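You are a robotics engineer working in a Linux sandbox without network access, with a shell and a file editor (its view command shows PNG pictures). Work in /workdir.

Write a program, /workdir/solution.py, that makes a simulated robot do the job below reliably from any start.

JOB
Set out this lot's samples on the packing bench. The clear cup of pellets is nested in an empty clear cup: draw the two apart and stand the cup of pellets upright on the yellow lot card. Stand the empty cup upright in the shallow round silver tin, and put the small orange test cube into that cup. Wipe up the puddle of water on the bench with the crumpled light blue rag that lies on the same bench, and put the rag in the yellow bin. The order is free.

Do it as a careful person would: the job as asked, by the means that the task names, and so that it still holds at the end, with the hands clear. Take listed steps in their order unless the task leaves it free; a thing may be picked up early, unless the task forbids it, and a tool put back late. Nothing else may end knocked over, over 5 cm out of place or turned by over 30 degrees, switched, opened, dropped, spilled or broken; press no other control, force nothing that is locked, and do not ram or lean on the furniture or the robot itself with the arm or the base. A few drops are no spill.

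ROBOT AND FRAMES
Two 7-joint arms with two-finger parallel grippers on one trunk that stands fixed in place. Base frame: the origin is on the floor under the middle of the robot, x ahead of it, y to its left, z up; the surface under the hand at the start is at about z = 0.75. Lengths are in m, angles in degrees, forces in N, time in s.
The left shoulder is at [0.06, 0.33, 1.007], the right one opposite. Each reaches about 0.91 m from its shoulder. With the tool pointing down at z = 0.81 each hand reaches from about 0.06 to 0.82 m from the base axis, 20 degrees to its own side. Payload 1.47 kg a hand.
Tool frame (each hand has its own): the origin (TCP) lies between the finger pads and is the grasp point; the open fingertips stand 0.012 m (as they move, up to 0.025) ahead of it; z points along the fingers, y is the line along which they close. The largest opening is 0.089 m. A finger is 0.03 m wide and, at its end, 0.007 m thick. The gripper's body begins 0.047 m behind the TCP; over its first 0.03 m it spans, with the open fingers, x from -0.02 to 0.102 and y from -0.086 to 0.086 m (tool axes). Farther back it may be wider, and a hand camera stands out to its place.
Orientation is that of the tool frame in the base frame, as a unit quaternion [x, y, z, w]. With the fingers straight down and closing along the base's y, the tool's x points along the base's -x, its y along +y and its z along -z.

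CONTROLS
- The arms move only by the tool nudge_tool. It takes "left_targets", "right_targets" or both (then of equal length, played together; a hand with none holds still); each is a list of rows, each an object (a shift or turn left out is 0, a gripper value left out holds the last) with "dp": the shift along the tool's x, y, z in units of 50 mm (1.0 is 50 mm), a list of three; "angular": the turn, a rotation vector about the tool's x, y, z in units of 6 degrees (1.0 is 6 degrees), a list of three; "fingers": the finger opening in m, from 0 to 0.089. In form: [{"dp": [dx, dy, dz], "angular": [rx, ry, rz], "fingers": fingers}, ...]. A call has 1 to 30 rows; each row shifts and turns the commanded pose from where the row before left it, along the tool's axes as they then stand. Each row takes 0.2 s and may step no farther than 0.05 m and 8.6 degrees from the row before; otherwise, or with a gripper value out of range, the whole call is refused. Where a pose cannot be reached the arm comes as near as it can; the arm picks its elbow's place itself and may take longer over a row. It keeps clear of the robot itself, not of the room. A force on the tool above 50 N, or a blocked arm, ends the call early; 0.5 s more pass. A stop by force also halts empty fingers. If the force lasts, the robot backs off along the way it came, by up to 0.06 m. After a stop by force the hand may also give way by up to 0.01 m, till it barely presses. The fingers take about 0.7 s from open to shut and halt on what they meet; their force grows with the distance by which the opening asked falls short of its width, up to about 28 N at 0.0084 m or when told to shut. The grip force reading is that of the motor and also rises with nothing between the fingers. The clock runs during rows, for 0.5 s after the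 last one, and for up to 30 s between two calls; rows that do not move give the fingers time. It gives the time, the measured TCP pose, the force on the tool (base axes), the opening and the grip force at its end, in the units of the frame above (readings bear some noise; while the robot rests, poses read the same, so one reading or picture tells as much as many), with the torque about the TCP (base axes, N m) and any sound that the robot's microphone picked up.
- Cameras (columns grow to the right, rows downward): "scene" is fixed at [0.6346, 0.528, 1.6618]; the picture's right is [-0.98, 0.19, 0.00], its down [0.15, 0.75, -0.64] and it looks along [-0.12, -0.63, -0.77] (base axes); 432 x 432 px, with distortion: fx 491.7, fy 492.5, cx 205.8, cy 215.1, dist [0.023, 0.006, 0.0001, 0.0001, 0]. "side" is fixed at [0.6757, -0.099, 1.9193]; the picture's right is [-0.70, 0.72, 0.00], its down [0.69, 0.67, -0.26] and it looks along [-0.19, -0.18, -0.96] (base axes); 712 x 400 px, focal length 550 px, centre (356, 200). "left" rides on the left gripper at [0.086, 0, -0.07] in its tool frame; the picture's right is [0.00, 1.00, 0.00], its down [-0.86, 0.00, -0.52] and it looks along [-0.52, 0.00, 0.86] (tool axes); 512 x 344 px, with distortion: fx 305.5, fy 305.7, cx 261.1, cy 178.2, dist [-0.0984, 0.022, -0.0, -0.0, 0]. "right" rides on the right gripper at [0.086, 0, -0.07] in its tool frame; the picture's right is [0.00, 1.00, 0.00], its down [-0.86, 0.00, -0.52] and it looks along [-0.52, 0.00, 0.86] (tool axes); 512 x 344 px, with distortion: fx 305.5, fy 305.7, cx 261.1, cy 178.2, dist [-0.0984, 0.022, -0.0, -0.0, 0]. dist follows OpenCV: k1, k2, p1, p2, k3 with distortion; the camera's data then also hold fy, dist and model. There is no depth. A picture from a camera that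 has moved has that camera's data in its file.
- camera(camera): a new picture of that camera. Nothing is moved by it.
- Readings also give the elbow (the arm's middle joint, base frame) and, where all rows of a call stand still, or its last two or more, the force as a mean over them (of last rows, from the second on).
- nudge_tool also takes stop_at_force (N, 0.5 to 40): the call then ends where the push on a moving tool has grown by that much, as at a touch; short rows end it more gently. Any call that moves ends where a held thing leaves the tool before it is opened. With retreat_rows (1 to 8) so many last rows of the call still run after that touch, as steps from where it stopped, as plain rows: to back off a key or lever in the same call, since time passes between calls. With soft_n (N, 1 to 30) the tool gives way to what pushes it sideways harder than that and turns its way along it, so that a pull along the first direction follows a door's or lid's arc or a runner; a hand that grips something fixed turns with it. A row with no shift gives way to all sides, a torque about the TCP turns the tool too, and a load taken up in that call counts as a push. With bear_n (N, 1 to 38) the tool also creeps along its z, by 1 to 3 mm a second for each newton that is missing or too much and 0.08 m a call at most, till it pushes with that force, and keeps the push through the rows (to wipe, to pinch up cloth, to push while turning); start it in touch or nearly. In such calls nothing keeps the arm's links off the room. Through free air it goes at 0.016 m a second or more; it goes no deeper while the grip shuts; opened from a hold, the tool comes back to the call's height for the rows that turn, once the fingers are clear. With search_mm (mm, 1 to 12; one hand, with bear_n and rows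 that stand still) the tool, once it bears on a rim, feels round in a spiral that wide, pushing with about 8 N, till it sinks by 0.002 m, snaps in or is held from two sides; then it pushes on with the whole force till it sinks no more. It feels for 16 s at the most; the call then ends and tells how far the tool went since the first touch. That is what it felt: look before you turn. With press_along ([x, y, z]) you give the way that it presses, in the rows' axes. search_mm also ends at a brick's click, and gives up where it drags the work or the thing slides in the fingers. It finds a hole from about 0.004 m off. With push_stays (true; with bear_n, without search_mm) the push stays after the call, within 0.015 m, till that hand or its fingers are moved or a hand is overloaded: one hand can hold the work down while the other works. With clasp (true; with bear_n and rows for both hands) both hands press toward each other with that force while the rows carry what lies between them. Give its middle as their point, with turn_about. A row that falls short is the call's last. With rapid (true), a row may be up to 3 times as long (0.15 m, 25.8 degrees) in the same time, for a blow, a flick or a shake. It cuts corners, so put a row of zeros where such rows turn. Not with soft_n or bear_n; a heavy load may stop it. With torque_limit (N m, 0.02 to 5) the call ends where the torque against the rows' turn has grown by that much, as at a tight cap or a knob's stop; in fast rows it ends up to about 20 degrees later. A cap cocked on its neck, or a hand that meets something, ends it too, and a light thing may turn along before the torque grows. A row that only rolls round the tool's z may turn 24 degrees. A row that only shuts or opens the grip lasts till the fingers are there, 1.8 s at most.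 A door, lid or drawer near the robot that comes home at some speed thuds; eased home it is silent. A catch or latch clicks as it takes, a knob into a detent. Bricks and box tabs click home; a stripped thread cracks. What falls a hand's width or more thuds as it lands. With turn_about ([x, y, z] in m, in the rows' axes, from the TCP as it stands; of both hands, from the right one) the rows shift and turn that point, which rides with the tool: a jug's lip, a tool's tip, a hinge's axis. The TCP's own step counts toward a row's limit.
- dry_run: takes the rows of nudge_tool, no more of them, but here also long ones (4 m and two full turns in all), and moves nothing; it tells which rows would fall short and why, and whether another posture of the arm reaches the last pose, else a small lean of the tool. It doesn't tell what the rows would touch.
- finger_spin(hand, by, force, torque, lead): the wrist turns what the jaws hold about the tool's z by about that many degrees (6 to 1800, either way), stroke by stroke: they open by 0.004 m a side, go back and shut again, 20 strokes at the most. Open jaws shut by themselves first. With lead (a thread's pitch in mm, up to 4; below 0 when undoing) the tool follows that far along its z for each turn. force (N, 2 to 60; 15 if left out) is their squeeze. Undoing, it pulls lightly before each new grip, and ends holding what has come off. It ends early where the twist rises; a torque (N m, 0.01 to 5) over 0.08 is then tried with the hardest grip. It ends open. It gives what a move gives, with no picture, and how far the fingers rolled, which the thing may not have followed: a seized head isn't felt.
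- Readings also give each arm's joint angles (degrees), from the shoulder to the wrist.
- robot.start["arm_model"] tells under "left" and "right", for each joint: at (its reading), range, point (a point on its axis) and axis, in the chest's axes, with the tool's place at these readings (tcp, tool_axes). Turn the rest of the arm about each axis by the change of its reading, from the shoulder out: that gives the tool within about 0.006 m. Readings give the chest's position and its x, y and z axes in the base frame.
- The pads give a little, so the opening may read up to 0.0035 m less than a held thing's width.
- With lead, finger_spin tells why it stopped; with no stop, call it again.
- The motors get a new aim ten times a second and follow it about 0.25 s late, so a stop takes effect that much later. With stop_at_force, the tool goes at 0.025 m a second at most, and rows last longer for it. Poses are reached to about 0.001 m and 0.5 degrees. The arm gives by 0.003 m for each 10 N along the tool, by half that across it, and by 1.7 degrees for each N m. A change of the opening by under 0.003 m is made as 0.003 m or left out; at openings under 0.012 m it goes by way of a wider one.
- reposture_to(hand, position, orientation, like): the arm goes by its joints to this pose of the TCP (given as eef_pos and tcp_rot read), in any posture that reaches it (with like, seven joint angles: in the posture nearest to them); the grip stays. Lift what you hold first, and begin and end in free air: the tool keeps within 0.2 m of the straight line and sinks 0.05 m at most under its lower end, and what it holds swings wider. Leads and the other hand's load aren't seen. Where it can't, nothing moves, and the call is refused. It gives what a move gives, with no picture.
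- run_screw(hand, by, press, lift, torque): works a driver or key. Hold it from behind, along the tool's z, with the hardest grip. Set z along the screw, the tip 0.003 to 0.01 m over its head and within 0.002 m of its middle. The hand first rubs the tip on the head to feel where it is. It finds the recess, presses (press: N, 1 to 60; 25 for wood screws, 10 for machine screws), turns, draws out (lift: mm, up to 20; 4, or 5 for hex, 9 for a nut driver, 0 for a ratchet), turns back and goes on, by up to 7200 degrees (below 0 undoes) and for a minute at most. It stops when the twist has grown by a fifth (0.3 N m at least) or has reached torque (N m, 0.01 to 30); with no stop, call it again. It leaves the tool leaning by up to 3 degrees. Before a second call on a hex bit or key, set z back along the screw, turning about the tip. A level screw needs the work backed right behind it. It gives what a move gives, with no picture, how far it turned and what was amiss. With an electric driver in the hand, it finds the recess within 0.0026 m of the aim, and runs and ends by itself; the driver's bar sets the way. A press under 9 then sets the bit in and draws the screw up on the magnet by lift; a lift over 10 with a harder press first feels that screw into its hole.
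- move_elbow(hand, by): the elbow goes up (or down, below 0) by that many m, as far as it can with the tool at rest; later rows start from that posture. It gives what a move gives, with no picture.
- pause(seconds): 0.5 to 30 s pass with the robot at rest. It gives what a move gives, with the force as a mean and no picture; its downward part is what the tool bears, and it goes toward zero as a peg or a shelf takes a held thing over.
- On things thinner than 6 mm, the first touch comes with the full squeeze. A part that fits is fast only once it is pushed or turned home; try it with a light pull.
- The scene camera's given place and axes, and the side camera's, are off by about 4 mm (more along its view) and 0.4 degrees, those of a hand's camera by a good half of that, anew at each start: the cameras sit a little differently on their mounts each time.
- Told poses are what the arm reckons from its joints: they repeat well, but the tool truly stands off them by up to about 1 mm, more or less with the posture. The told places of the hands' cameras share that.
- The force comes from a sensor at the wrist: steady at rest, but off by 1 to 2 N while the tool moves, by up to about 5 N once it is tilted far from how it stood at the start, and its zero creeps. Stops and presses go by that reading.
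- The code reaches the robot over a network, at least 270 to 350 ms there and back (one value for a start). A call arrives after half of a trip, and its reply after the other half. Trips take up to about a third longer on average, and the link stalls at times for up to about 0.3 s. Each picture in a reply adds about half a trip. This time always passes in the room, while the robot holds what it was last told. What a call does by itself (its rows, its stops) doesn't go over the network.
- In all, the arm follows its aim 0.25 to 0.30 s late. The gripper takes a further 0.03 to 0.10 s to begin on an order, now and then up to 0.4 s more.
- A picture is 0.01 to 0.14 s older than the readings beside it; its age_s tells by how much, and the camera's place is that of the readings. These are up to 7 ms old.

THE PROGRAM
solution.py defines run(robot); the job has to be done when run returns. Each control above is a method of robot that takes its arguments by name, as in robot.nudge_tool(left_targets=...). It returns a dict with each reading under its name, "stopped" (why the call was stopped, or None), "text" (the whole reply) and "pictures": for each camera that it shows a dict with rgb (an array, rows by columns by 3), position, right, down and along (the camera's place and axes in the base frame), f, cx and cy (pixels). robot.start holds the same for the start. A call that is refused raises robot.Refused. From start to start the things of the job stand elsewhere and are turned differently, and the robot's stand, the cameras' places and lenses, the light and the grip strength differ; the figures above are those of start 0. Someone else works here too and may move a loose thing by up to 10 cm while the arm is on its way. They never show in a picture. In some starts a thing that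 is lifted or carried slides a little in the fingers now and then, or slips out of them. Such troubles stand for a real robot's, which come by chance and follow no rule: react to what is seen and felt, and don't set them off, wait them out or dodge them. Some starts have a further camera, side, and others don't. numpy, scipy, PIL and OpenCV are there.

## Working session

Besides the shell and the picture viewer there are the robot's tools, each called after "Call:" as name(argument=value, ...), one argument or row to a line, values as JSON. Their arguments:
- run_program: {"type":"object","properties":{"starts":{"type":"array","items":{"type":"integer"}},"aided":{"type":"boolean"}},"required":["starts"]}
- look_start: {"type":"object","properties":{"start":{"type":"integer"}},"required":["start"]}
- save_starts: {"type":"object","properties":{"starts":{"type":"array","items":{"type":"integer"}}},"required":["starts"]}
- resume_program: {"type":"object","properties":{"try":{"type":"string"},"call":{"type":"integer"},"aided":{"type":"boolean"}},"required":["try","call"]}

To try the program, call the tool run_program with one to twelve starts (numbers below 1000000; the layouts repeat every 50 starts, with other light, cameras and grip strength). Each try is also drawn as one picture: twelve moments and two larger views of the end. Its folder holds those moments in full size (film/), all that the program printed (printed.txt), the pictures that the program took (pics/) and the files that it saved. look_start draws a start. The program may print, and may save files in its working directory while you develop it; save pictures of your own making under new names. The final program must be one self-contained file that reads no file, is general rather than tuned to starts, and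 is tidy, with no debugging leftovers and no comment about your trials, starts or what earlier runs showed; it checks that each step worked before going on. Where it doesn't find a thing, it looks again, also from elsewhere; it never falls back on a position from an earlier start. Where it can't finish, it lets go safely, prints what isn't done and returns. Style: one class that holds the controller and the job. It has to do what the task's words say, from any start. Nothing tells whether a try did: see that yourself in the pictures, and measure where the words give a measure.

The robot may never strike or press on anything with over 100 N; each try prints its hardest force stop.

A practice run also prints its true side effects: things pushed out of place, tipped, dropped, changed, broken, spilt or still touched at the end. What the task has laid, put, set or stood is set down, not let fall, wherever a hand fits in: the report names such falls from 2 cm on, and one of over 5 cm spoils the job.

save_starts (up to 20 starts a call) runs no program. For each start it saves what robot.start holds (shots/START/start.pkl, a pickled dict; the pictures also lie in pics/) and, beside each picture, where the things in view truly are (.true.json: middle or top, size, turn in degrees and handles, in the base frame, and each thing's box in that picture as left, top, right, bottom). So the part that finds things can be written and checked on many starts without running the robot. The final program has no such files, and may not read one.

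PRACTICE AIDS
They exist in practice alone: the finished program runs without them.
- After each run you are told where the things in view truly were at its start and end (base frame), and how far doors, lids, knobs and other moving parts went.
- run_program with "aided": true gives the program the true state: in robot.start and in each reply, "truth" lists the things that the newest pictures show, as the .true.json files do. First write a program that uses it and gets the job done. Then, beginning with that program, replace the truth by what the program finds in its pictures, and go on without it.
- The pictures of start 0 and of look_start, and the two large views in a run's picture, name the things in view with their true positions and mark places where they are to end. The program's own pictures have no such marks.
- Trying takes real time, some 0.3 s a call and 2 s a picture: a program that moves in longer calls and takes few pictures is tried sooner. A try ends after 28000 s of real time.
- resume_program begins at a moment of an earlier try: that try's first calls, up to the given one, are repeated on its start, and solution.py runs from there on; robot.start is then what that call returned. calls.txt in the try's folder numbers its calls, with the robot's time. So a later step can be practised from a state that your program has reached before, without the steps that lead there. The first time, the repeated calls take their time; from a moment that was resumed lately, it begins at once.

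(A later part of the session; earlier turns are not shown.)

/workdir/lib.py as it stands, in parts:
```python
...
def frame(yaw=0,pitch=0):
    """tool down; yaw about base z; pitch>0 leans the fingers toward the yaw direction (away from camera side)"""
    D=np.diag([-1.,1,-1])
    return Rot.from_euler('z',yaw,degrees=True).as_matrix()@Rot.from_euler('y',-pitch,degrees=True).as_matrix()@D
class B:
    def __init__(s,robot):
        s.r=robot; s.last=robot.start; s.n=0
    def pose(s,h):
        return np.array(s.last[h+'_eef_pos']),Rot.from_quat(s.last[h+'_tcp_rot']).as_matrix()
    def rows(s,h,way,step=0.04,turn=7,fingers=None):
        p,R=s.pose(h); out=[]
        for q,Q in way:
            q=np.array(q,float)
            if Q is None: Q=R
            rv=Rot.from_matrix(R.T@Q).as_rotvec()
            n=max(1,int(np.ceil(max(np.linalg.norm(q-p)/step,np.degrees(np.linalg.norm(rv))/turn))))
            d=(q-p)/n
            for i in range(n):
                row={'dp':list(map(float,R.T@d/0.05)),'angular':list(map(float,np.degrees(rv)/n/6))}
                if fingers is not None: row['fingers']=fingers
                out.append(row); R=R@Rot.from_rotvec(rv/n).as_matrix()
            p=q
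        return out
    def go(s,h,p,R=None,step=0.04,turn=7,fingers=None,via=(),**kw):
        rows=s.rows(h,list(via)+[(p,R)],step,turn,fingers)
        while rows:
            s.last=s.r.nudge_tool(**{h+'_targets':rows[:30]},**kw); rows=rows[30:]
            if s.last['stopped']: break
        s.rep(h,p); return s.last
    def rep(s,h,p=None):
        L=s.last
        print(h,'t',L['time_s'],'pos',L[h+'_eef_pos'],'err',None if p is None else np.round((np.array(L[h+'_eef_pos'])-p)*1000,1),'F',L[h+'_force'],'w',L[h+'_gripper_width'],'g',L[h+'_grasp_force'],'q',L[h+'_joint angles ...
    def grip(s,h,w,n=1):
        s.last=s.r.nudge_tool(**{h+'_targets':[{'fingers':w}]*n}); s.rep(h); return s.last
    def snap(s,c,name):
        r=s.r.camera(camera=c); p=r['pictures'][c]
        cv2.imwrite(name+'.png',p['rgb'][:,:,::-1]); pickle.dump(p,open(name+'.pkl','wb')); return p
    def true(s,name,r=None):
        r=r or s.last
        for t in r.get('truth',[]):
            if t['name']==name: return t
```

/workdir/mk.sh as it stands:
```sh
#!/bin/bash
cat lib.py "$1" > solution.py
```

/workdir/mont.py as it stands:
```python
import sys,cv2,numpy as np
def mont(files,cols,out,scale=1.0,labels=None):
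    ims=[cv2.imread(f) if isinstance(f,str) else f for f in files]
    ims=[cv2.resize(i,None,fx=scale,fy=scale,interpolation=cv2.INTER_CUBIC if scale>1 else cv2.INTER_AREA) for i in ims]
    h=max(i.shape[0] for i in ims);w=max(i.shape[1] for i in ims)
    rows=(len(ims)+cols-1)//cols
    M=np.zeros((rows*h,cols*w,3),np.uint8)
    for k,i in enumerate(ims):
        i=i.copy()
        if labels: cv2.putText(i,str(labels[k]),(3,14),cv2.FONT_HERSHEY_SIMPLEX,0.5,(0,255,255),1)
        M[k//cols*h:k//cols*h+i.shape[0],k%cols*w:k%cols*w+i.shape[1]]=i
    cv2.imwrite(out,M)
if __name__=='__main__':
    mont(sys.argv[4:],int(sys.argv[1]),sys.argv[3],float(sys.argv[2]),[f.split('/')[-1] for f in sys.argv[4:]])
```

Call:
run_program(
  starts=[0],
  aided=true,
)

```text
start 0: the program ran to its end; ended at 32 s after 26 calls; force stops 0; side effects: sample cup is still touched; picture: runs/005_start0/film.png
truly, at the start (base frame, m): sample cup middle [0.45, -0.13, 0.799], turned -90.0 degrees; lot card middle [0.47, 0.05, 0.75], turned -90.0 degrees; weighing cup middle [0.45, -0.13, 0.79], turned -90.0 degrees; empty sample tin middle [0.401, 0.186, 0.761], turned -116.0 degrees; orange test cube middle [0.506, -0.04, 0.76], turned -168.0 degrees; bench rag middle [0.798, -0.529, 0.759], its own corners [[0.761, -0.478, 0.751], [0.742, -0.554, 0.751], [0.843, -0.566, 0.751], [0.854, -0.526, 0.752]], 33% lying open; parts bin middle [0.4, -0.283, 0.787], turned 1.0 degrees; desiccant sachet middle [0.6, -0.25, 0.753]; desiccant sachet middle [0.6, -0.18, 0.753]
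truly, at the end (base frame, m): sample cup middle [0.451, -0.13, 0.828], turned -90.0 degrees; lot card middle [0.47, 0.05, 0.75], turned -90.0 degrees; weighing cup middle [0.45, -0.13, 0.79], turned -90.0 degrees; empty sample tin middle [0.401, 0.186, 0.761], turned -116.0 degrees; orange test cube middle [0.506, -0.04, 0.76], turned -168.0 degrees; bench rag middle [0.798, -0.529, 0.759], its own corners [[0.761, -0.478, 0.751], [0.742, -0.554, 0.751], [0.843, -0.566, 0.751], [0.854, -0.526, 0.752]], 33% lying open; parts bin middle [0.4, -0.283, 0.787], turned 1.0 degrees; desiccant sachet middle [0.6, -0.18, 0.753]; desiccant sachet middle [0.6, -0.25, 0.753]; bagged spool middle [0.66, -0.01, 0.781], turned -70.0 degrees; desiccant sachet middle [0.69, -0.18, 0.753]; desiccant sachet middle [0.69, -0.25, 0.753]; desiccant carton middle [0.5, -0.705, 0.842], turned -93.0 degrees
 2.0 pos [0.4505, -0.4696, 1.0496] err [ 0.5  0.4 -0.4] F [0.0, 0.6, -0.1] w 0.0887 g 0.0 q [71.9, -49.6, -62.4, 113.1, -42.4, 94.0, -163.0] stop None []
left t 4.3 pos [0.4503, -0.1301, 0.9206] err [ 0.3 -0.1  0.6] F [-0.1, 0.2, -0.1] w 0.0887 g 0.0 q [35.8, 29.2, 17.9, 86.6, -9.5, 65.8, -124.7] stop None []
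left t 6.0 pos [0.45, -0.13, 0.8521] err [ 0.   0.  -0.4] F [-0.2, 0.2, -0.1] w 0.0887 g 0.0 q [35.7, 33.3, 17.4, 91.9, -11.4, 56.5, -123.4] stop None []
left t 7.5 pos [0.4499, -0.1299, 0.8518] err None F [0.0, 0.2, -0.3] w 0.0748 g 0.1 q [35.7, 33.3, 17.3, 92.0, -11.3, 56.5, -122.9] stop None []
left t 8.8 pos [0.4499, -0.1299, 0.8518] err None F [0.0, 0.3, -0.5] w 0.0708 g 0.1 q [35.7, 33.3, 17.3, 92.0, -11.3, 56.5, -122.9] stop None []
left t 10.1 pos [0.4498, -0.13, 0.8519] err None F [0.0, 0.0, -0.1] w 0.0679 g 0.2 q [35.7, 33.3, 17.3, 92.0, -11.3, 56.4, -122.9] stop None []
left t 11.5 pos [0.4499, -0.13, 0.8522] err None F [-0.1, 0.1, 0.4] w 0.0673 g 4.9 q [35.7, 33.2, 17.4, 92.0, -11.3, 56.5, -122.9] stop None []
left t 13.0 pos [0.4487, -0.1296, 0.8525] err None F [0.5, 0.2, 0.6] w 0.0664 g 11.0 q [35.8, 33.1, 17.4, 92.2, -11.4, 56.4, -122.8] stop None []
left t 14.8 pos [0.4502, -0.1302, 0.8541] err [ 0.2 -0.2 -1.4] F [0.1, 0.0, -0.7] w 0.0664 g 10.9 q [35.6, 33.2, 17.5, 91.7, -11.4, 56.8, -123.4] stop None []
[0.2, -0.1, -0.8]
[('sample cup', [0.451, -0.13, 0.801], 0), ('weighing cup', [0.45, -0.13, 0.79], 0)]
left t 18.1 pos [0.4511, -0.1301, 0.8595] err [ 1.1 -0.1  1. ] F [-0.1, 0.3, -0.7] w 0.0664 g 10.7 q [35.5, 32.9, 17.6, 91.3, -11.3, 57.5, -123.5] stop None []
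[0.0, 0.4, -0.9]
[('sample cup', [0.451, -0.13, 0.806], 0), ('weighing cup', [0.45, -0.13, 0.79], 0)]
left t 21.5 pos [0.4495, -0.1297, 0.8621] err [-0.5  0.3 -0.4] F [0.1, -0.1, -1.2] w 0.0664 g 10.4 q [35.5, 32.5, 17.7, 91.5, -11.2, 57.8, -123.5] stop None []
[0.1, -0.1, -1.1]
[('sample cup', [0.45, -0.129, 0.809], 0), ('weighing cup', [0.45, -0.13, 0.79], 0)]
left t 24.8 pos [0.4494, -0.1305, 0.8684] err [-0.6 -0.5  0.9] F [0.2, -0.1, -1.2] w 0.0664 g 10.7 q [35.5, 32.1, 17.8, 91.0, -11.1, 58.6, -123.6] stop None []
[0.1, -0.1, -1.1]
[('sample cup', [0.45, -0.13, 0.814], 0), ('weighing cup', [0.45, -0.13, 0.79], 0)]
left t 28.7 pos [0.4505, -0.1302, 0.8812] err [ 0.5 -0.2 -1.3] F [-0.1, 0.4, -1.5] w 0.0664 g 10.6 q [35.3, 31.7, 18.1, 89.4, -10.4, 60.9, -123.6] stop None []
[0.0, 0.3, -1.3]
[('sample cup', [0.451, -0.13, 0.828], 0), ('weighing cup', [0.45, -0.13, 0.79], 0)]
```

```bash
cd /workdir; cat > geo.py <<'E'
import numpy as np, cv2, pickle
def K(p): return np.array([[p['f'],0,p['cx']],[0,p.get('fy',p['f']),p['cy']],[0,0,1.]])
def Dc(p): return np.array(p.get('dist',np.zeros(5)),float)
def Rc(p): return np.array([p['right'],p['down'],p['along']],float)
def project(p,X):
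    X=np.asarray(X,float); c=(X-np.array(p['position']))@Rc(p).T
    x,y=c[...,0]/c[...,2],c[...,1]/c[...,2]; k=Dc(p); r=x*x+y*y
    s=1+k[0]*r+k[1]*r*r+k[4]*r**3
    return np.stack([(x*s+2*k[2]*x*y+k[3]*(r+2*x*x))*p['f']+p['cx'],(y*s+k[2]*(r+2*y*y)+2*k[3]*x*y)*p.get('fy',p['f'])+p['cy']],-1)
def onplane(p,uv,z):
    uv=np.asarray(uv,float).reshape(-1,1,2); n=cv2.undistortPoints(uv,K(p),Dc(p))[:,0]
    d=np.c_[n,np.ones(len(n))]@Rc(p); o=np.array(p['position'])
    return o+d*((z-o[2])/d[:,2])[:,None]
def ortho(p,x0,x1,y0,y1,z=0.75,res=0.001):
    xs=np.arange(x1,x0,-res); ys=np.arange(y1,y0,-res)
    G=np.stack(np.broadcast_arrays(xs[:,None],ys[None,:],z),-1)
    uv=project(p,G).astype(np.float32)
    return cv2.remap(np.ascontiguousarray(p['rgb'][:,:,::-1]),uv[...,0],uv[...,1],cv2.INTER_CUBIC)
def L(f): return pickle.load(open(f,'rb'))
E
python3 -c "
from geo import *
p=L('runs/004_start0/p1.pkl')
print(onplane(p,[[350/1.5,240/1.5],[478/1.5,230/1.5],[420/1.5,188/1.5],[410/1.5,292/1.5]],0.75))
"
cat > e3.py <<'E'
def run(robot):
    b=B(robot)
    b.go('left',[0.45,-0.1,1.0],frame(0,0))
    R=frame(-5,18)
    b.go('right',[0.70,-0.52,0.90],R)
    g=np.array([0.795,-0.532,0.75])
    b.go('right',g+[0,0,0.06],R,fingers=0.06)
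    b.snap('right','r0')
    b.go('right',g+[0,0,0.015],R,stop_at_force=4,step=0.005)
    p,_=b.pose('right')
    b.go('right',p+[0,0,0.004],R)
    b.grip('right',0.0,3)
    b.snap('right','r1')
    b.go('right',g+[-0.05,0,0.12],R,step=0.02)
    print(b.true('bench rag',robot.camera(camera='right')))
    b.snap('right','r2')
    b.go('right',[0.62,-0.40,0.87],frame(-10,0),step=0.02)
    b.snap('right','r3'); print(b.true('bench rag',robot.camera(camera='right')))
    b.snap('scene','s1')
E
./mk.sh e3.py
```

```text
[[ 0.62109738 -0.50191013  0.75      ]
 [ 0.61285007 -0.40836028  0.75      ]
 [ 0.58052904 -0.45163476  0.75      ]
 [ 0.66731789 -0.45685272  0.75      ]]
```

Call:
run_program(
  starts=[0],
  aided=true,
)

```text
start 0: the program ran to its end; ended at 23 s after 15 calls; force stops 0; side effects: bench rag is still touched; bench rag was laid on the spill, not wiped over it; picture: runs/006_start0/film.png
truly, at the start (base frame, m): sample cup middle [0.45, -0.13, 0.799], turned -90.0 degrees; lot card middle [0.47, 0.05, 0.75], turned -90.0 degrees; weighing cup middle [0.45, -0.13, 0.79], turned -90.0 degrees; empty sample tin middle [0.401, 0.186, 0.761], turned -116.0 degrees; orange test cube middle [0.506, -0.04, 0.76], turned -168.0 degrees; bench rag middle [0.798, -0.529, 0.759], its own corners [[0.761, -0.478, 0.751], [0.742, -0.554, 0.751], [0.843, -0.566, 0.751], [0.854, -0.526, 0.752]], 33% lying open; parts bin middle [0.4, -0.283, 0.787], turned 1.0 degrees; desiccant sachet middle [0.6, -0.25, 0.753]; desiccant sachet middle [0.6, -0.18, 0.753]
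truly, at the end (base frame, m): sample cup middle [0.45, -0.13, 0.799], turned -90.0 degrees; lot card middle [0.47, 0.05, 0.75], turned -90.0 degrees; weighing cup middle [0.45, -0.13, 0.79], turned -90.0 degrees; empty sample tin middle [0.401, 0.186, 0.761], turned -116.0 degrees; orange test cube middle [0.506, -0.04, 0.76], turned -168.0 degrees; bench rag middle [0.621, -0.397, 0.857], its own corners [[0.583, -0.368, 0.851], [0.599, -0.398, 0.876], [0.652, -0.428, 0.826], [0.67, -0.411, 0.837]], 18% lying open; parts bin middle [0.4, -0.283, 0.787], turned 1.0 degrees; desiccant sachet middle [0.6, -0.25, 0.753]; desiccant sachet middle [0.69, -0.25, 0.753]; desiccant sachet middle [0.6, -0.18, 0.753]; desiccant sachet middle [0.69, -0.18, 0.753]; bagged spool middle [0.66, -0.01, 0.781], turned -70.0 degrees; desiccant carton middle [0.5, -0.705, 0.842], turned -93.0 degrees; bagged spool middle [0.91, -0.2, 0.781], turned -90.0 degrees; mailer box middle [0.825, -0.778, 0.915], turned -90.0 degrees; mailer box middle [0.825, -0.768, 0.981], turned -90.0 degrees
left t 2.6 pos [0.4502, -0.0999, 1.0015] err [0.2 0.1 1.5] F [0.1, -0.1, 0.2] w 0.0887 g 0.1 q [33.5, 21.7, 18.0, 84.1, -6.8, 75.2, -128.1] stop None []
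right t 5.9 pos [0.7007, -0.5193, 0.9005] err [0.7 0.7 0.5] F [0.2, 0.2, 0.2] w 0.0887 g 0.1 q [113.8, -55.6, -109.2, 88.9, -59.7, 57.9, -161.0] stop None []
right t 7.9 pos [0.7949, -0.5324, 0.81] err [-0.1 -0.4  0. ] F [0.1, 0.2, -0.2] w 0.06 g 0.2 q [135.9, -74.1, -118.3, 56.7, -64.1, 58.8, -168.6] stop None []
right t 11.4 pos [0.7948, -0.533, 0.7751] err [-0.2 -1.  10.1] F [-0.5, 0.3, 0.5] w 0.06 g 0.3 q [136.4, -77.3, -119.5, 56.1, -65.9, 56.1, -168.2] stop stopped in row 10 (right hand): the force on the tool changed by as much as was asked; the commanded pose now lies on the row's line, as far along as the tool got []
right t 12.5 pos [0.7948, -0.5322, 0.7786] err [ 0.   0.8 -0.5] F [-0.1, 0.1, -0.4] w 0.06 g 0.0 q [136.8, -77.2, -119.2, 55.4, -65.5, 57.1, -168.6] stop None []
right t 14.4 pos [0.7943, -0.5323, 0.7794] err None F [-0.2, 0.1, -0.2] w 0.0035 g 27.8 q [136.5, -76.9, -119.2, 56.0, -65.6, 57.0, -168.3] stop None []
right t 17.1 pos [0.7453, -0.5325, 0.8688] err [ 0.3 -0.5 -1.2] F [-0.1, 0.0, -0.2] w 0.0035 g 27.8 q [123.3, -64.1, -112.6, 74.8, -63.2, 60.2, -164.0] stop None []
{'name': 'bench rag', 'centre': [0.75, -0.53, 0.857], 'corners': [[0.802, -0.525, 0.844], [0.701, -0.506, 0.858], [0.693, -0.519, 0.847], [0.792, -0.559, 0.839]], 'top_z': 0.878, 'own_corners': [[0.711, -0.505, 0.838], [0.723, -0.532, 0.869], [0.792, -0.559, 0.839], [0.804, -0.54, 0.854]], 'lies_open': 0.17}
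right t 21.1 pos [0.6205, -0.3995, 0.8701] err [0.5 0.5 0.1] F [0.0, -0.1, 0.1] w 0.0035 g 27.8 q [118.1, -51.4, -106.4, 98.6, -52.3, 72.0, -145.2] stop None []
{'name': 'bench rag', 'centre': [0.621, -0.397, 0.857], 'corners': [[0.667, -0.396, 0.829], [0.585, -0.366, 0.872], [0.565, -0.382, 0.865], [0.663, -0.425, 0.849]], 'top_z': 0.891, 'own_corners': [[0.583, -0.368, 0.851], [0.599, -0.398, 0.876], [0.652, -0.428, 0.826], [0.67, -0.411, 0.837]], 'lies_open': 0.18}
```

```bash
cd /workdir/runs/006_start0; python3 ../../mont.py 3 1.0 ../../v/a.png r0.png r1.png r2.png r3.png s1.png; python3 -c "
import cv2;print(cv2.imread('film.png').shape, cv2.imread('film/11_23s.png').shape if 0 else '')"; ls film
```

```text
(1000, 1280, 3) 
00_0s.png
01_0s.png
02_6s.png
03_6s.png
04_11s.png
05_11s.png
06_17s.png
07_17s.png
08_23s.png
09_23s.png
10_23s.png
11_23s.png
```

View /workdir/v/a.png

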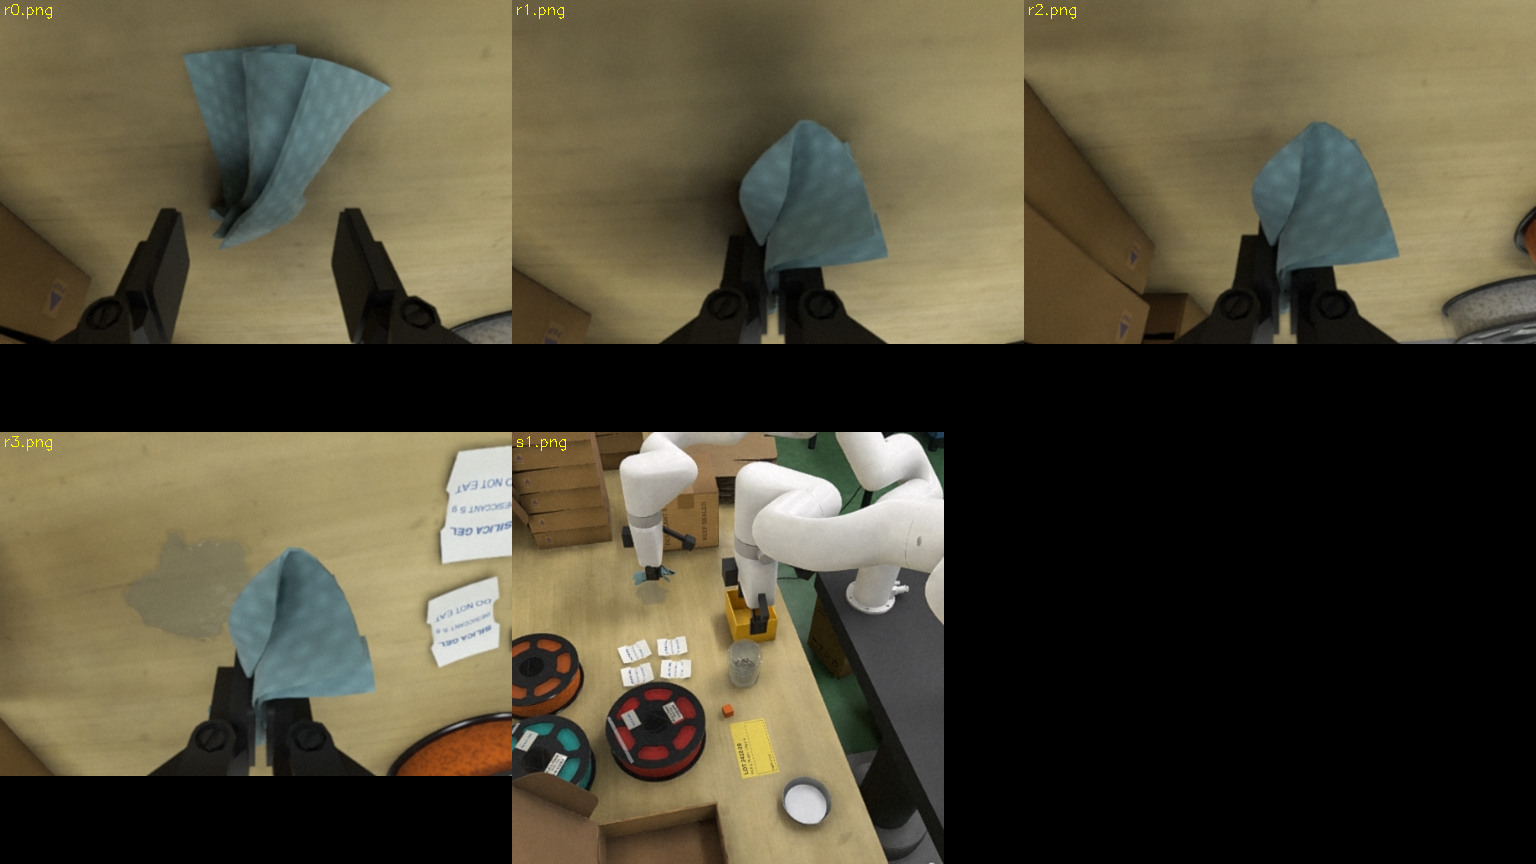

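View /workdir/runs/006_start0/film.png

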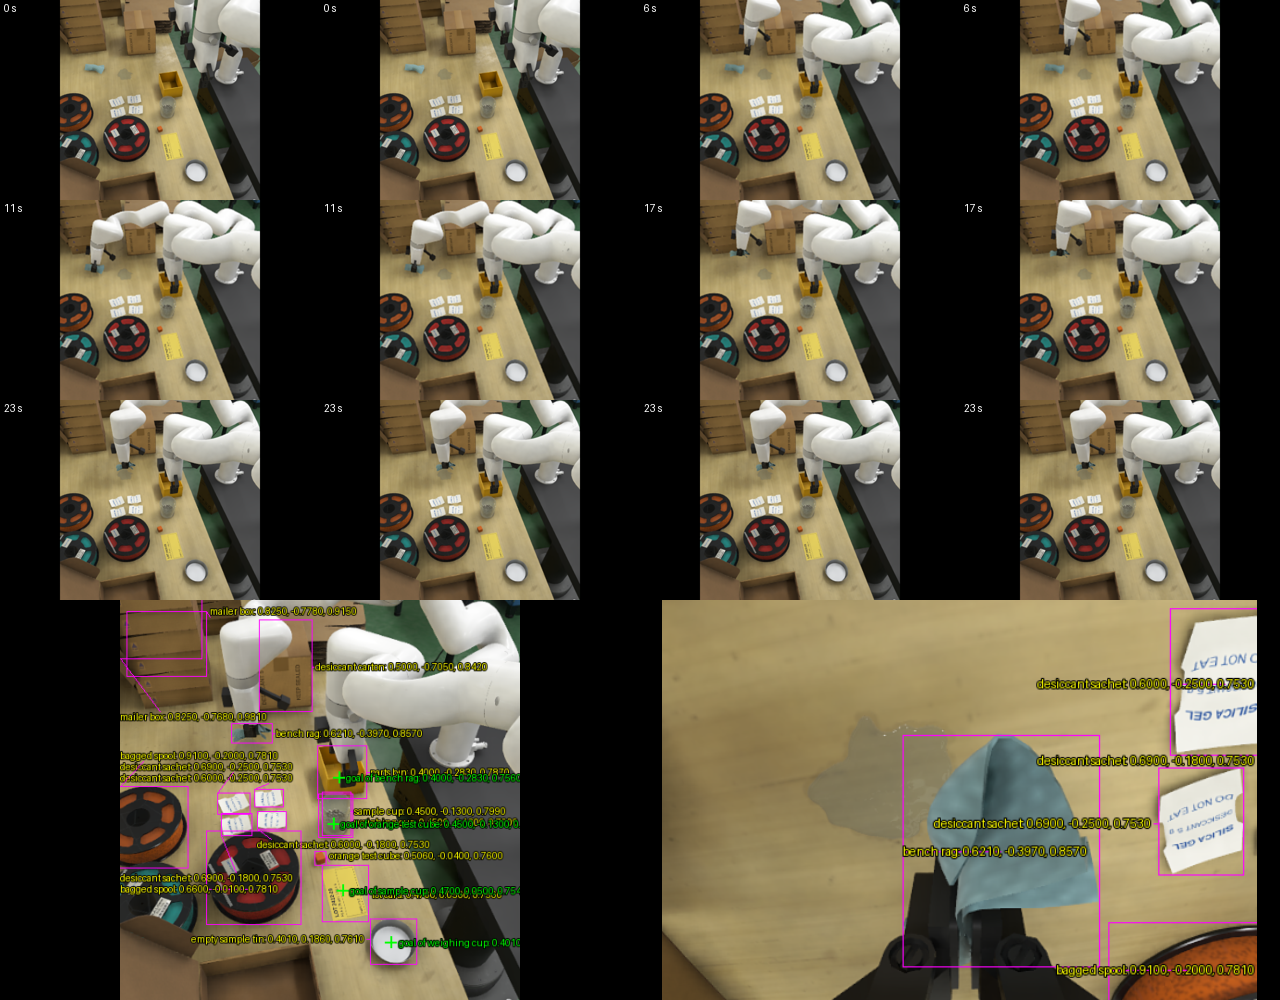

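```bash
cd /workdir; python3 - <<'E'
s=open('lib.py').read()
s=s.replace("s.r=robot; s.last=robot.start; s.n=0","s.r=robot; s.last=robot.start; s.n=0; s.cmd={h:s.pose(h) for h in ('left','right')}")
s=s.replace("        p,R=s.pose(h); out=[]","        p,R=s.cmd[h]; out=[]")
s=s.replace("            p=q\n        return out","            p=q\n        s.cmd[h]=(p,R)\n        return out")
s=s.replace("        s.rep(h,p); return s.last","        if s.last['stopped'] or 'bear_n' in kw or np.linalg.norm(s.pose(h)[0]-s.cmd[h][0])>0.005: s.cmd[h]=s.pose(h)\n        s.rep(h,p); return s.last")
s=s.replace("'q',L[h+'_joint angles'],'stop',L['stopped'],list(L.get('pictures',{})))","'q7',L[h+'_joint angles'][6],'stop',(L['stopped'] or '')[:70])")
open('lib.py','w').write(s)
E
cat > e3.py <<'E'
def run(robot):
    b=B(robot)
    R=frame(-5,18)
    b.go('right',[0.70,-0.52,0.90],R)
    g=np.array([0.795,-0.532,0.75])
    b.go('right',g+[0,0,0.06],R,fingers=0.06)
    b.go('right',g+[0,0,0.036],R,step=0.01)
    b.grip('right',0.0,3)
    b.go('right',g+[-0.05,0,0.12],R,step=0.02)
    print(b.true('bench rag',robot.camera(camera='right')))
    R=frame(-10,0)
    b.go('right',[0.62,-0.39,0.87],R,step=0.02)
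    b.snap('right','r0')
    b.go('right',[0.62,-0.39,0.80],R,step=0.02)
    b.go('right',[0.62,-0.39,0.765],R,stop_at_force=3,step=0.005)
    b.snap('right','r1');print(b.true('bench rag',robot.camera(camera='right')))
    z=b.pose('right')[0][2]
    b.go('right',[0.62,-0.52,z],R,bear_n=5,step=0.01)
    print(b.last['text'][:300])
    b.snap('right','r2');print(b.true('bench rag',robot.camera(camera='right')))
    b.go('right',[0.60,-0.40,0.9],R,via=[([0.62,-0.52,0.85],R)])
    b.snap('right','r3')
    b.go('right',[0.60,-0.39,0.80],R,step=0.02)
    b.go('right',[0.60,-0.39,0.765],R,stop_at_force=3,step=0.005)
    z=b.pose('right')[0][2]
    b.go('right',[0.64,-0.39,z],R,bear_n=5,step=0.012,via=[([0.60,-0.52,z],R),([0.64,-0.52,z],R)])
    b.go('right',[0.60,-0.39,0.9],R,via=[([0.64,-0.39,0.85],R)])
    b.snap('right','r4')
    b.snap('side','s1')
E
./mk.sh e3.py
```

```text
(no output)
```

Call:
run_program(
  starts=[0],
  aided=true,
)

```text
start 0: the program ran to its end; ended at 40 s after 23 calls; force stops 0; side effects: bench rag is still touched; picture: runs/007_start0/film.png
truly, at the start (base frame, m): sample cup middle [0.45, -0.13, 0.799], turned -90.0 degrees; lot card middle [0.47, 0.05, 0.75], turned -90.0 degrees; weighing cup middle [0.45, -0.13, 0.79], turned -90.0 degrees; empty sample tin middle [0.401, 0.186, 0.761], turned -116.0 degrees; orange test cube middle [0.506, -0.04, 0.76], turned -168.0 degrees; bench rag middle [0.798, -0.529, 0.759], its own corners [[0.761, -0.478, 0.751], [0.742, -0.554, 0.751], [0.843, -0.566, 0.751], [0.854, -0.526, 0.752]], 33% lying open; parts bin middle [0.4, -0.283, 0.787], turned 1.0 degrees; desiccant sachet middle [0.6, -0.25, 0.753]; desiccant sachet middle [0.6, -0.18, 0.753]
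truly, at the end (base frame, m): sample cup middle [0.45, -0.13, 0.799], turned -90.0 degrees; lot card middle [0.47, 0.05, 0.75], turned -90.0 degrees; weighing cup middle [0.45, -0.13, 0.79], turned -90.0 degrees; empty sample tin middle [0.401, 0.186, 0.761], turned -116.0 degrees; orange test cube middle [0.506, -0.04, 0.76], turned -168.0 degrees; bench rag middle [0.595, -0.385, 0.858], its own corners [[0.562, -0.358, 0.879], [0.56, -0.372, 0.81], [0.625, -0.394, 0.796], [0.649, -0.378, 0.861]], 19% lying open; parts bin middle [0.4, -0.283, 0.787], turned 1.0 degrees; desiccant sachet middle [0.6, -0.25, 0.753]; desiccant sachet middle [0.69, -0.25, 0.753]; desiccant sachet middle [0.6, -0.18, 0.753]; desiccant sachet middle [0.69, -0.18, 0.753]; desiccant carton middle [0.5, -0.705, 0.842], turned -93.0 degrees; bagged spool middle [0.91, -0.2, 0.781], turned -90.0 degrees; bagged spool middle [0.66, -0.01, 0.781], turned -70.0 degrees; mailer box middle [0.825, -0.768, 0.981], turned -90.0 degrees
truly, parts that move: mailer box lid turns from 0 (shut) to 150 (open) degrees: 110 at the start, 110 to 110 on the way, 110 at the end
444, -0.5313, 0.8698] err [-0.6  0.7 -0.2] F [-0.2, 0.2, -0.3] w 0.0029 g 27.6 q7 -164.1 stop 
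{'name': 'bench rag', 'centre': [0.749, -0.53, 0.83], 'corners': [[0.794, -0.516, 0.834], [0.7, -0.508, 0.851], [0.696, -0.546, 0.774], [0.801, -0.546, 0.798]], 'top_z': 0.862, 'own_corners': [[0.742, -0.506, 0.829], [0.696, -0.546, 0.774], [0.803, -0.542, 0.779], [0.794, -0.516, 0.834]], 'lies_open': 0.21}
right t 14.2 pos [0.6194, -0.3903, 0.8701] err [-0.6 -0.3  0.1] F [-0.1, 0.4, -0.2] w 0.0029 g 27.5 q7 -145.0 stop 
right t 16.4 pos [0.6198, -0.3892, 0.8] err [-0.2  0.8  0. ] F [0.1, 0.1, 0.1] w 0.0029 g 28.4 q7 -142.0 stop 
right t 18.2 pos [0.6203, -0.3897, 0.7895] err [ 0.3  0.3 24.5] F [0.0, 0.3, 0.6] w 0.0029 g 27.8 q7 -141.6 stop stopped in row 5 (right hand): the force on the tool changed by as muc
{'name': 'bench rag', 'centre': [0.621, -0.388, 0.763], 'corners': [[0.669, -0.388, 0.761], [0.587, -0.356, 0.783], [0.576, -0.401, 0.76], [0.66, -0.407, 0.772]], 'top_z': 0.788, 'own_corners': [[0.607, -0.363, 0.751], [0.59, -0.416, 0.751], [0.644, -0.415, 0.751], [0.656, -0.372, 0.767]], 'lies_open': 0.26}
right t 23.2 pos [0.6207, -0.5188, 0.7855] err [ 0.7  1.2 -4. ] F [0.0, 2.7, 4.9] w 0.0029 g 27.8 q7 -156.1 stop 
time_s: 23.2
left_eef_pos: [0.3911, 0.0152, 1.1418]
left_tcp_rot: [0.001, 1.0, 0.0, 0.0]
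left_force: [0.2, 0.0, -0.5]
left_ft_torque: [-0.02, 0.03, 0.0]
left_gripper_width: 0.0887
left_grasp_force: 0.0
left_joint angles: [28.1, -2.4, 15.0, 90.8, 0.6, 91.5, -137.0]
left_elbow: [0.0881, 0.3, 1.3019]
r
{'name': 'bench rag', 'centre': [0.618, -0.502, 0.762], 'corners': [[0.658, -0.471, 0.752], [0.569, -0.47, 0.756], [0.561, -0.498, 0.768], [0.666, -0.525, 0.769]], 'top_z': 0.787, 'own_corners': [[0.588, -0.485, 0.766], [0.571, -0.487, 0.766], [0.644, -0.471, 0.751], [0.653, -0.502, 0.752]], 'lies_open': 0.32}
right t 26.4 pos [0.6002, -0.4013, 0.8962] err [ 0.2 -1.3 -3.8] F [0.1, -0.2, -0.3] w 0.0029 g 27.9 q7 -145.8 stop 
right t 29.1 pos [0.5997, -0.3915, 0.7963] err [-0.3 -1.5 -3.7] F [0.0, 0.0, -0.1] w 0.0029 g 27.6 q7 -140.3 stop 
right t 30.8 pos [0.5996, -0.3922, 0.7859] err [-0.4 -2.2 20.9] F [-0.4, -0.1, 0.2] w 0.0029 g 28.3 q7 -139.9 stop stopped in row 4 (right hand): the force on the tool changed by as muc
right t 36.9 pos [0.6409, -0.3928, 0.7846] err [ 0.9 -2.8 -1.3] F [0.0, -2.5, 5.1] w 0.0029 g 27.9 q7 -141.4 stop 
right t 38.6 pos [0.5987, -0.3888, 0.8968] err [-1.3  1.2 -3.2] F [0.0, -0.2, -0.3] w 0.0029 g 28.2 q7 -143.4 stop
```

```bash
cd /workdir/runs/007_start0; python3 ../../mont.py 3 1.0 ../../v/a.png r0.png r1.png r2.png r3.png r4.png
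```

```text
(no output)
```

View /workdir/v/a.png

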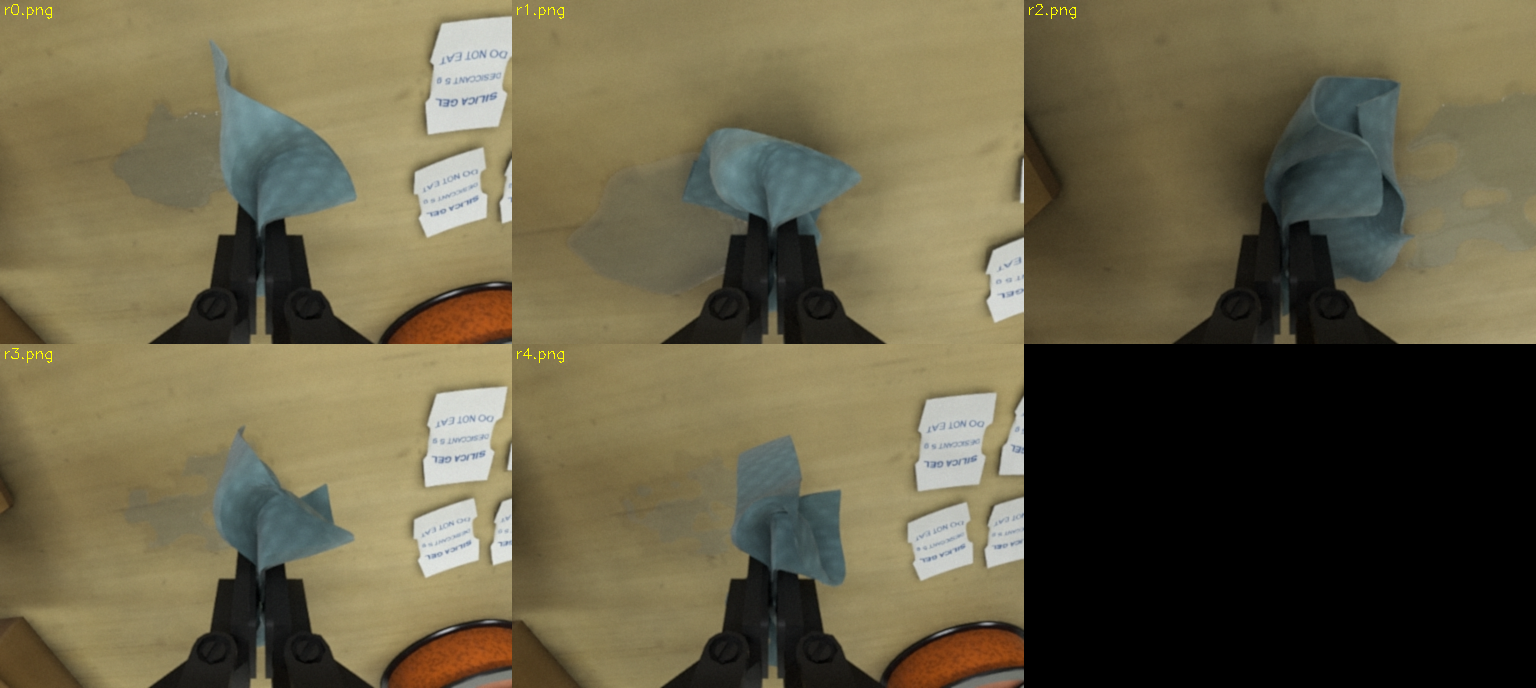

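```bash
cd /workdir; sed -i 's/s.cmd\[h\]\[0\])>0.005/s.cmd[h][0])>0.002/' lib.py; cat > e4.py <<'E'
def run(robot):
    b=B(robot)
    R=frame(-10,0)
    def look(n):
        b.go('right',[0.60,-0.36,0.9],R,via=[(b.pose('right')[0]*[1,1,0]+[0,0,0.85],R)])
        b.snap('right',n)
    look('r0')
    for k in range(4):
        xs=[0.585,0.61,0.635,0.66] if k%2==0 else [0.5975,0.6225,0.6475,0.62]
        b.go('right',[xs[0],-0.39,0.80],R,step=0.02)
        b.go('right',[xs[0],-0.39,0.765],R,stop_at_force=3,step=0.005)
        for i,x in enumerate(xs):
            z=b.pose('right')[0][2]
            ya,yb=(-0.39,-0.52) if i%2==0 else (-0.52,-0.39)
            b.go('right',[x,yb,z],R,bear_n=5,step=0.01,via=[([x,ya,z],R)])
        look('r%d'%(k+1))
E
./mk.sh e4.py
```

```text
(no output)
```

Call:
resume_program(
  try="runs/007_start0",
  call=23,
  aided=true,
)

```text
start 0: the program ran to its end; ended at 133 s after 34 calls; force stops 0; side effects: bench rag is still touched; picture: runs/008_start0/film.png
truly, at the start (base frame, m): sample cup middle [0.45, -0.13, 0.799], turned -90.0 degrees; lot card middle [0.47, 0.05, 0.75], turned -90.0 degrees; weighing cup middle [0.45, -0.13, 0.79], turned -90.0 degrees; empty sample tin middle [0.401, 0.186, 0.761], turned -116.0 degrees; orange test cube middle [0.506, -0.04, 0.76], turned -168.0 degrees; bench rag middle [0.798, -0.529, 0.759], its own corners [[0.761, -0.478, 0.751], [0.742, -0.554, 0.751], [0.843, -0.566, 0.751], [0.854, -0.526, 0.752]], 33% lying open; parts bin middle [0.4, -0.283, 0.787], turned 1.0 degrees; desiccant sachet middle [0.6, -0.25, 0.753]; desiccant sachet middle [0.6, -0.18, 0.753]
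truly, at the end (base frame, m): sample cup middle [0.45, -0.13, 0.799], turned -90.0 degrees; lot card middle [0.47, 0.05, 0.75], turned -90.0 degrees; weighing cup middle [0.45, -0.13, 0.79], turned -90.0 degrees; empty sample tin middle [0.401, 0.186, 0.761], turned -116.0 degrees; orange test cube middle [0.506, -0.04, 0.76], turned -168.0 degrees; bench rag middle [0.592, -0.358, 0.859], its own corners [[0.556, -0.335, 0.874], [0.545, -0.365, 0.809], [0.614, -0.384, 0.803], [0.641, -0.344, 0.858]], 19% lying open; parts bin middle [0.4, -0.283, 0.787], turned 1.0 degrees; desiccant sachet middle [0.6, -0.25, 0.753]; desiccant sachet middle [0.69, -0.25, 0.753]; desiccant sachet middle [0.6, -0.18, 0.753]; desiccant sachet middle [0.69, -0.18, 0.753]; desiccant carton middle [0.5, -0.705, 0.842], turned -93.0 degrees; bagged spool middle [0.91, -0.2, 0.781], turned -90.0 degrees; bagged spool middle [0.66, -0.01, 0.781], turned -70.0 degrees
truly, parts that move: mailer box lid turns from 0 (shut) to 150 (open) degrees: 110 at the start, 110 to 110 on the way, 110 at the end
right t 68.7 pos [0.5986, -0.3896, 0.7852] err [ 1.1  0.4 20.2] F [-0.2, -0.1, 1.4] w 0.0029 g 28.0 q7 -137.8 stop stopped in row 5 (right hand): the force on the tool changed by as muc
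right t 72.4 pos [0.5981, -0.517, 0.784] err [ 0.6  3.  -1.2] F [0.1, 2.9, 5.3] w 0.0029 g 27.9 q7 -152.8 stop 
right t 76.5 pos [0.623, -0.3945, 0.7837] err [ 0.5 -4.5 -0.3] F [0.3, -2.1, 5.4] w 0.0029 g 27.6 q7 -139.0 stop 
right t 80.6 pos [0.6478, -0.5154, 0.784] err [0.3 4.6 0.3] F [0.3, 2.4, 4.7] w 0.0029 g 28.0 q7 -155.6 stop 
right t 84.8 pos [0.621, -0.395, 0.7838] err [ 1.  -5.  -0.2] F [0.3, -2.6, 5.6] w 0.0029 g 27.8 q7 -138.1 stop 
right t 86.5 pos [0.5993, -0.3589, 0.8973] err [-0.7  1.1 -2.7] F [-0.3, 0.4, -0.5] w 0.0029 g 28.1 q7 -137.8 stop 
right t 89.2 pos [0.585, -0.39, 0.8004] err [0.  0.  0.4] F [-0.2, 0.5, -0.1] w 0.0029 g 27.9 q7 -136.9 stop 
right t 91.1 pos [0.5855, -0.3898, 0.7872] err [ 0.5  0.2 22.2] F [-0.3, -0.1, 1.5] w 0.0029 g 27.7 q7 -136.4 stop stopped in row 5 (right hand): the force on the tool changed by as muc
right t 94.8 pos [0.5856, -0.5179, 0.785] err [ 0.6  2.1 -2.2] F [0.2, 2.8, 5.1] w 0.0029 g 28.3 q7 -151.9 stop 
right t 98.9 pos [0.6099, -0.3949, 0.7848] err [-0.1 -4.9 -0.2] F [-0.3, -1.9, 4.5] w 0.0029 g 27.7 q7 -137.7 stop 
right t 103.0 pos [0.6355, -0.5145, 0.7845] err [ 0.5  5.5 -0.3] F [0.3, 3.0, 5.6] w 0.0029 g 27.6 q7 -154.1 stop 
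right t 107.2 pos [0.6603, -0.3948, 0.7848] err [ 0.3 -4.8  0.3] F [-0.6, -1.7, 5.1] w 0.0029 g 27.9 q7 -141.6 stop 
right t 109.3 pos [0.5991, -0.3585, 0.8976] err [-0.9  1.5 -2.4] F [-0.3, 0.6, -0.3] w 0.0029 g 28.1 q7 -137.2 stop 
right t 112.0 pos [0.5983, -0.3897, 0.8001] err [0.8 0.3 0.1] F [-0.1, 0.2, 0.0] w 0.0029 g 27.6 q7 -137.1 stop 
right t 113.9 pos [0.5989, -0.39, 0.7864] err [ 1.4  0.  21.4] F [-0.3, 0.2, 1.0] w 0.0029 g 28.0 q7 -136.8 stop stopped in row 6 (right hand): the force on the tool changed by as muc
right t 117.6 pos [0.5973, -0.5169, 0.7856] err [-0.2  3.1 -0.8] F [0.4, 2.7, 4.7] w 0.0029 g 27.4 q7 -152.2 stop 
right t 121.7 pos [0.6237, -0.3951, 0.7846] err [ 1.2 -5.1 -1. ] F [0.7, -2.2, 5.5] w 0.0029 g 27.9 q7 -138.1 stop 
right t 125.8 pos [0.6467, -0.5148, 0.7841] err [-0.8  5.2 -0.5] F [-0.7, 2.9, 6.3] w 0.0029 g 28.2 q7 -154.8 stop 
right t 129.9 pos [0.6208, -0.395, 0.7841] err [ 0.8 -5.   0. ] F [-0.2, -2.4, 5.7] w 0.0029 g 28.0 q7 -138.0 stop 
right t 131.8 pos [0.5987, -0.3588, 0.898] err [-1.3  1.2 -2. ] F [0.2, 0.4, -0.4] w 0.0029 g 27.5 q7 -137.0 stop
```

```bash
cd /workdir; python3 -c "
from geo import *
from mont import mont
ims=[]
for f in ['004_start0/p1']+['008_start0/r%d'%i for i in range(5)]:
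    o=ortho(L('runs/'+f+'.pkl'),0.54,0.70,-0.56,-0.38,res=0.0005)
    lab=cv2.cvtColor(o.astype(np.float32)/255,cv2.COLOR_BGR2Lab)
    f=o.astype(np.float32); r=np.log(cv2.GaussianBlur(f[...,0],(0,0),2)/cv2.GaussianBlur(f[...,2],(0,0),2))
    r=np.clip(128+(r-np.median(r))*600,0,255).astype(np.uint8)
    ims.append(np.vstack([o,cv2.cvtColor(r,cv2.COLOR_GRAY2BGR)]))
mont(ims,6,'v/a.png',0.75)
"
```

```text
<string>:8: RuntimeWarning: invalid value encountered in divide
<string>:9: RuntimeWarning: invalid value encountered in cast
```

View /workdir/v/a.png

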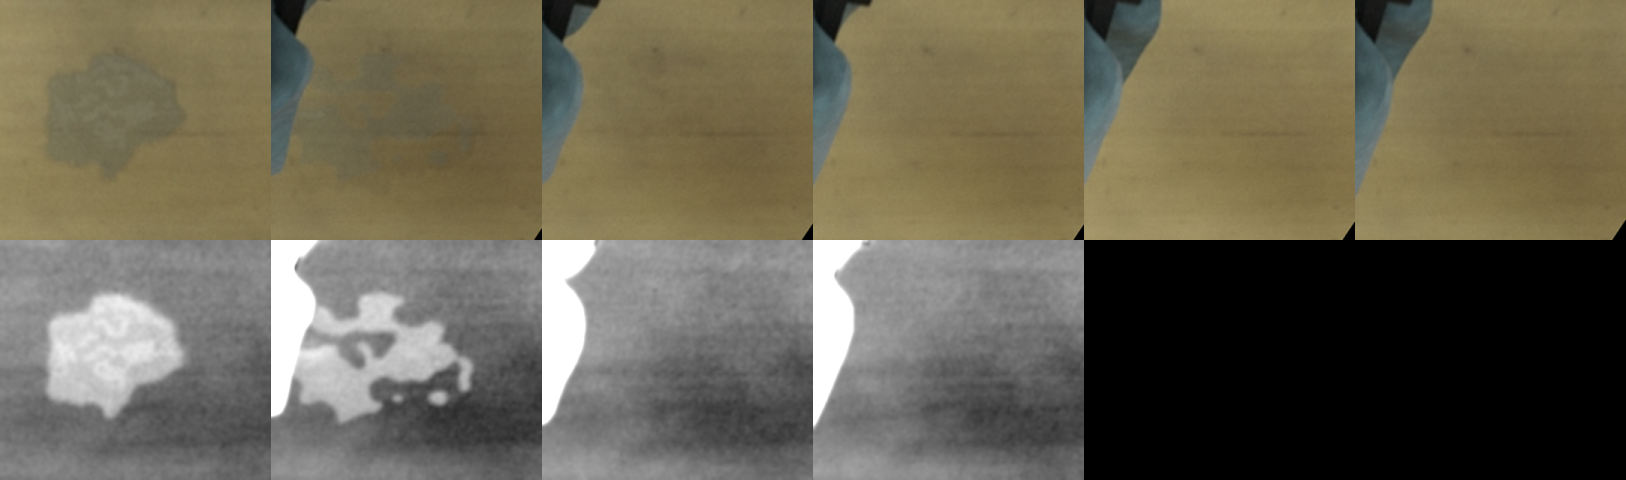

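```bash
cd /workdir; cat > e5.py <<'E'
def run(robot):
    b=B(robot); h='left'
    def T(n,c='left'):
        r=robot.camera(camera=c); t=b.true(n,r); print('  ',n,t and (t['centre'],t['tilt'],t['yaw'])); return t
    def xy(n): return np.array(b.true(n,robot.start)['centre'][:2]+[0.75])
    c=xy('sample cup'); card=xy('lot card'); tin=xy('empty sample tin'); cube=xy('orange test cube')
    R=frame(0,0); Z=np.array([0,0,1.])
    b.go('right',[0.45,-0.47,1.05],R)
    b.go(h,c+Z*0.17,R)
    b.go(h,c+Z*0.1015,R,step=0.02)
    b.grip(h,0.059,3)
    b.go(h,c+Z*0.195,R,step=0.012)
    b.snap(h,'a1')
    b.go(h,card+Z*0.195,R,step=0.02)
    b.snap(h,'a2')
    b.go(h,card+Z*0.106,R,step=0.02)
    b.go(h,card+Z*0.09,R,step=0.002,stop_at_force=1.5)
    T('sample cup')
    b.grip(h,0.089,2)
    b.go(h,card+Z*0.17,R,step=0.02)
    T('sample cup')
    b.go(h,c+Z*0.17,R)
    b.snap(h,'a3')
    b.go(h,c+Z*0.075,R,step=0.015)
    for w in (0.08,0.077,0.074,0.071): b.grip(h,w,2)
    b.go(h,c+Z*0.19,R,step=0.015)
    b.go(h,tin+Z*0.19,R,step=0.02)
    b.snap(h,'a4')
    b.go(h,tin+Z*0.085,R,step=0.02)
    b.go(h,tin+Z*0.065,R,step=0.002,stop_at_force=1.5)
    T('weighing cup')
    b.grip(h,0.089,2)
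    b.go(h,tin+Z*0.17,R,step=0.02)
    b.snap(h,'a5')
    yaw=(b.true('orange test cube',robot.start)['yaw']+20)%90-20
    Q=frame(yaw,0)
    b.go(h,cube+Z*0.17,Q,fingers=0.04)
    b.go(h,cube+Z*0.037,Q,step=0.02)
    b.snap(h,'a6')
    b.grip(h,0.012,3)
    b.go(h,cube+Z*0.17,Q,step=0.02)
    b.go(h,tin+Z*0.17,R)
    b.snap(h,'a7')
    b.go(h,tin+Z*0.10,R,step=0.02)
    b.go(h,tin+Z*0.035,R,step=0.003,stop_at_force=1.5)
    T('orange test cube'); T('weighing cup')
    b.snap(h,'a8'); b.snap('scene','a9')
E
./mk.sh e5.py
```

```text
(no output)
```

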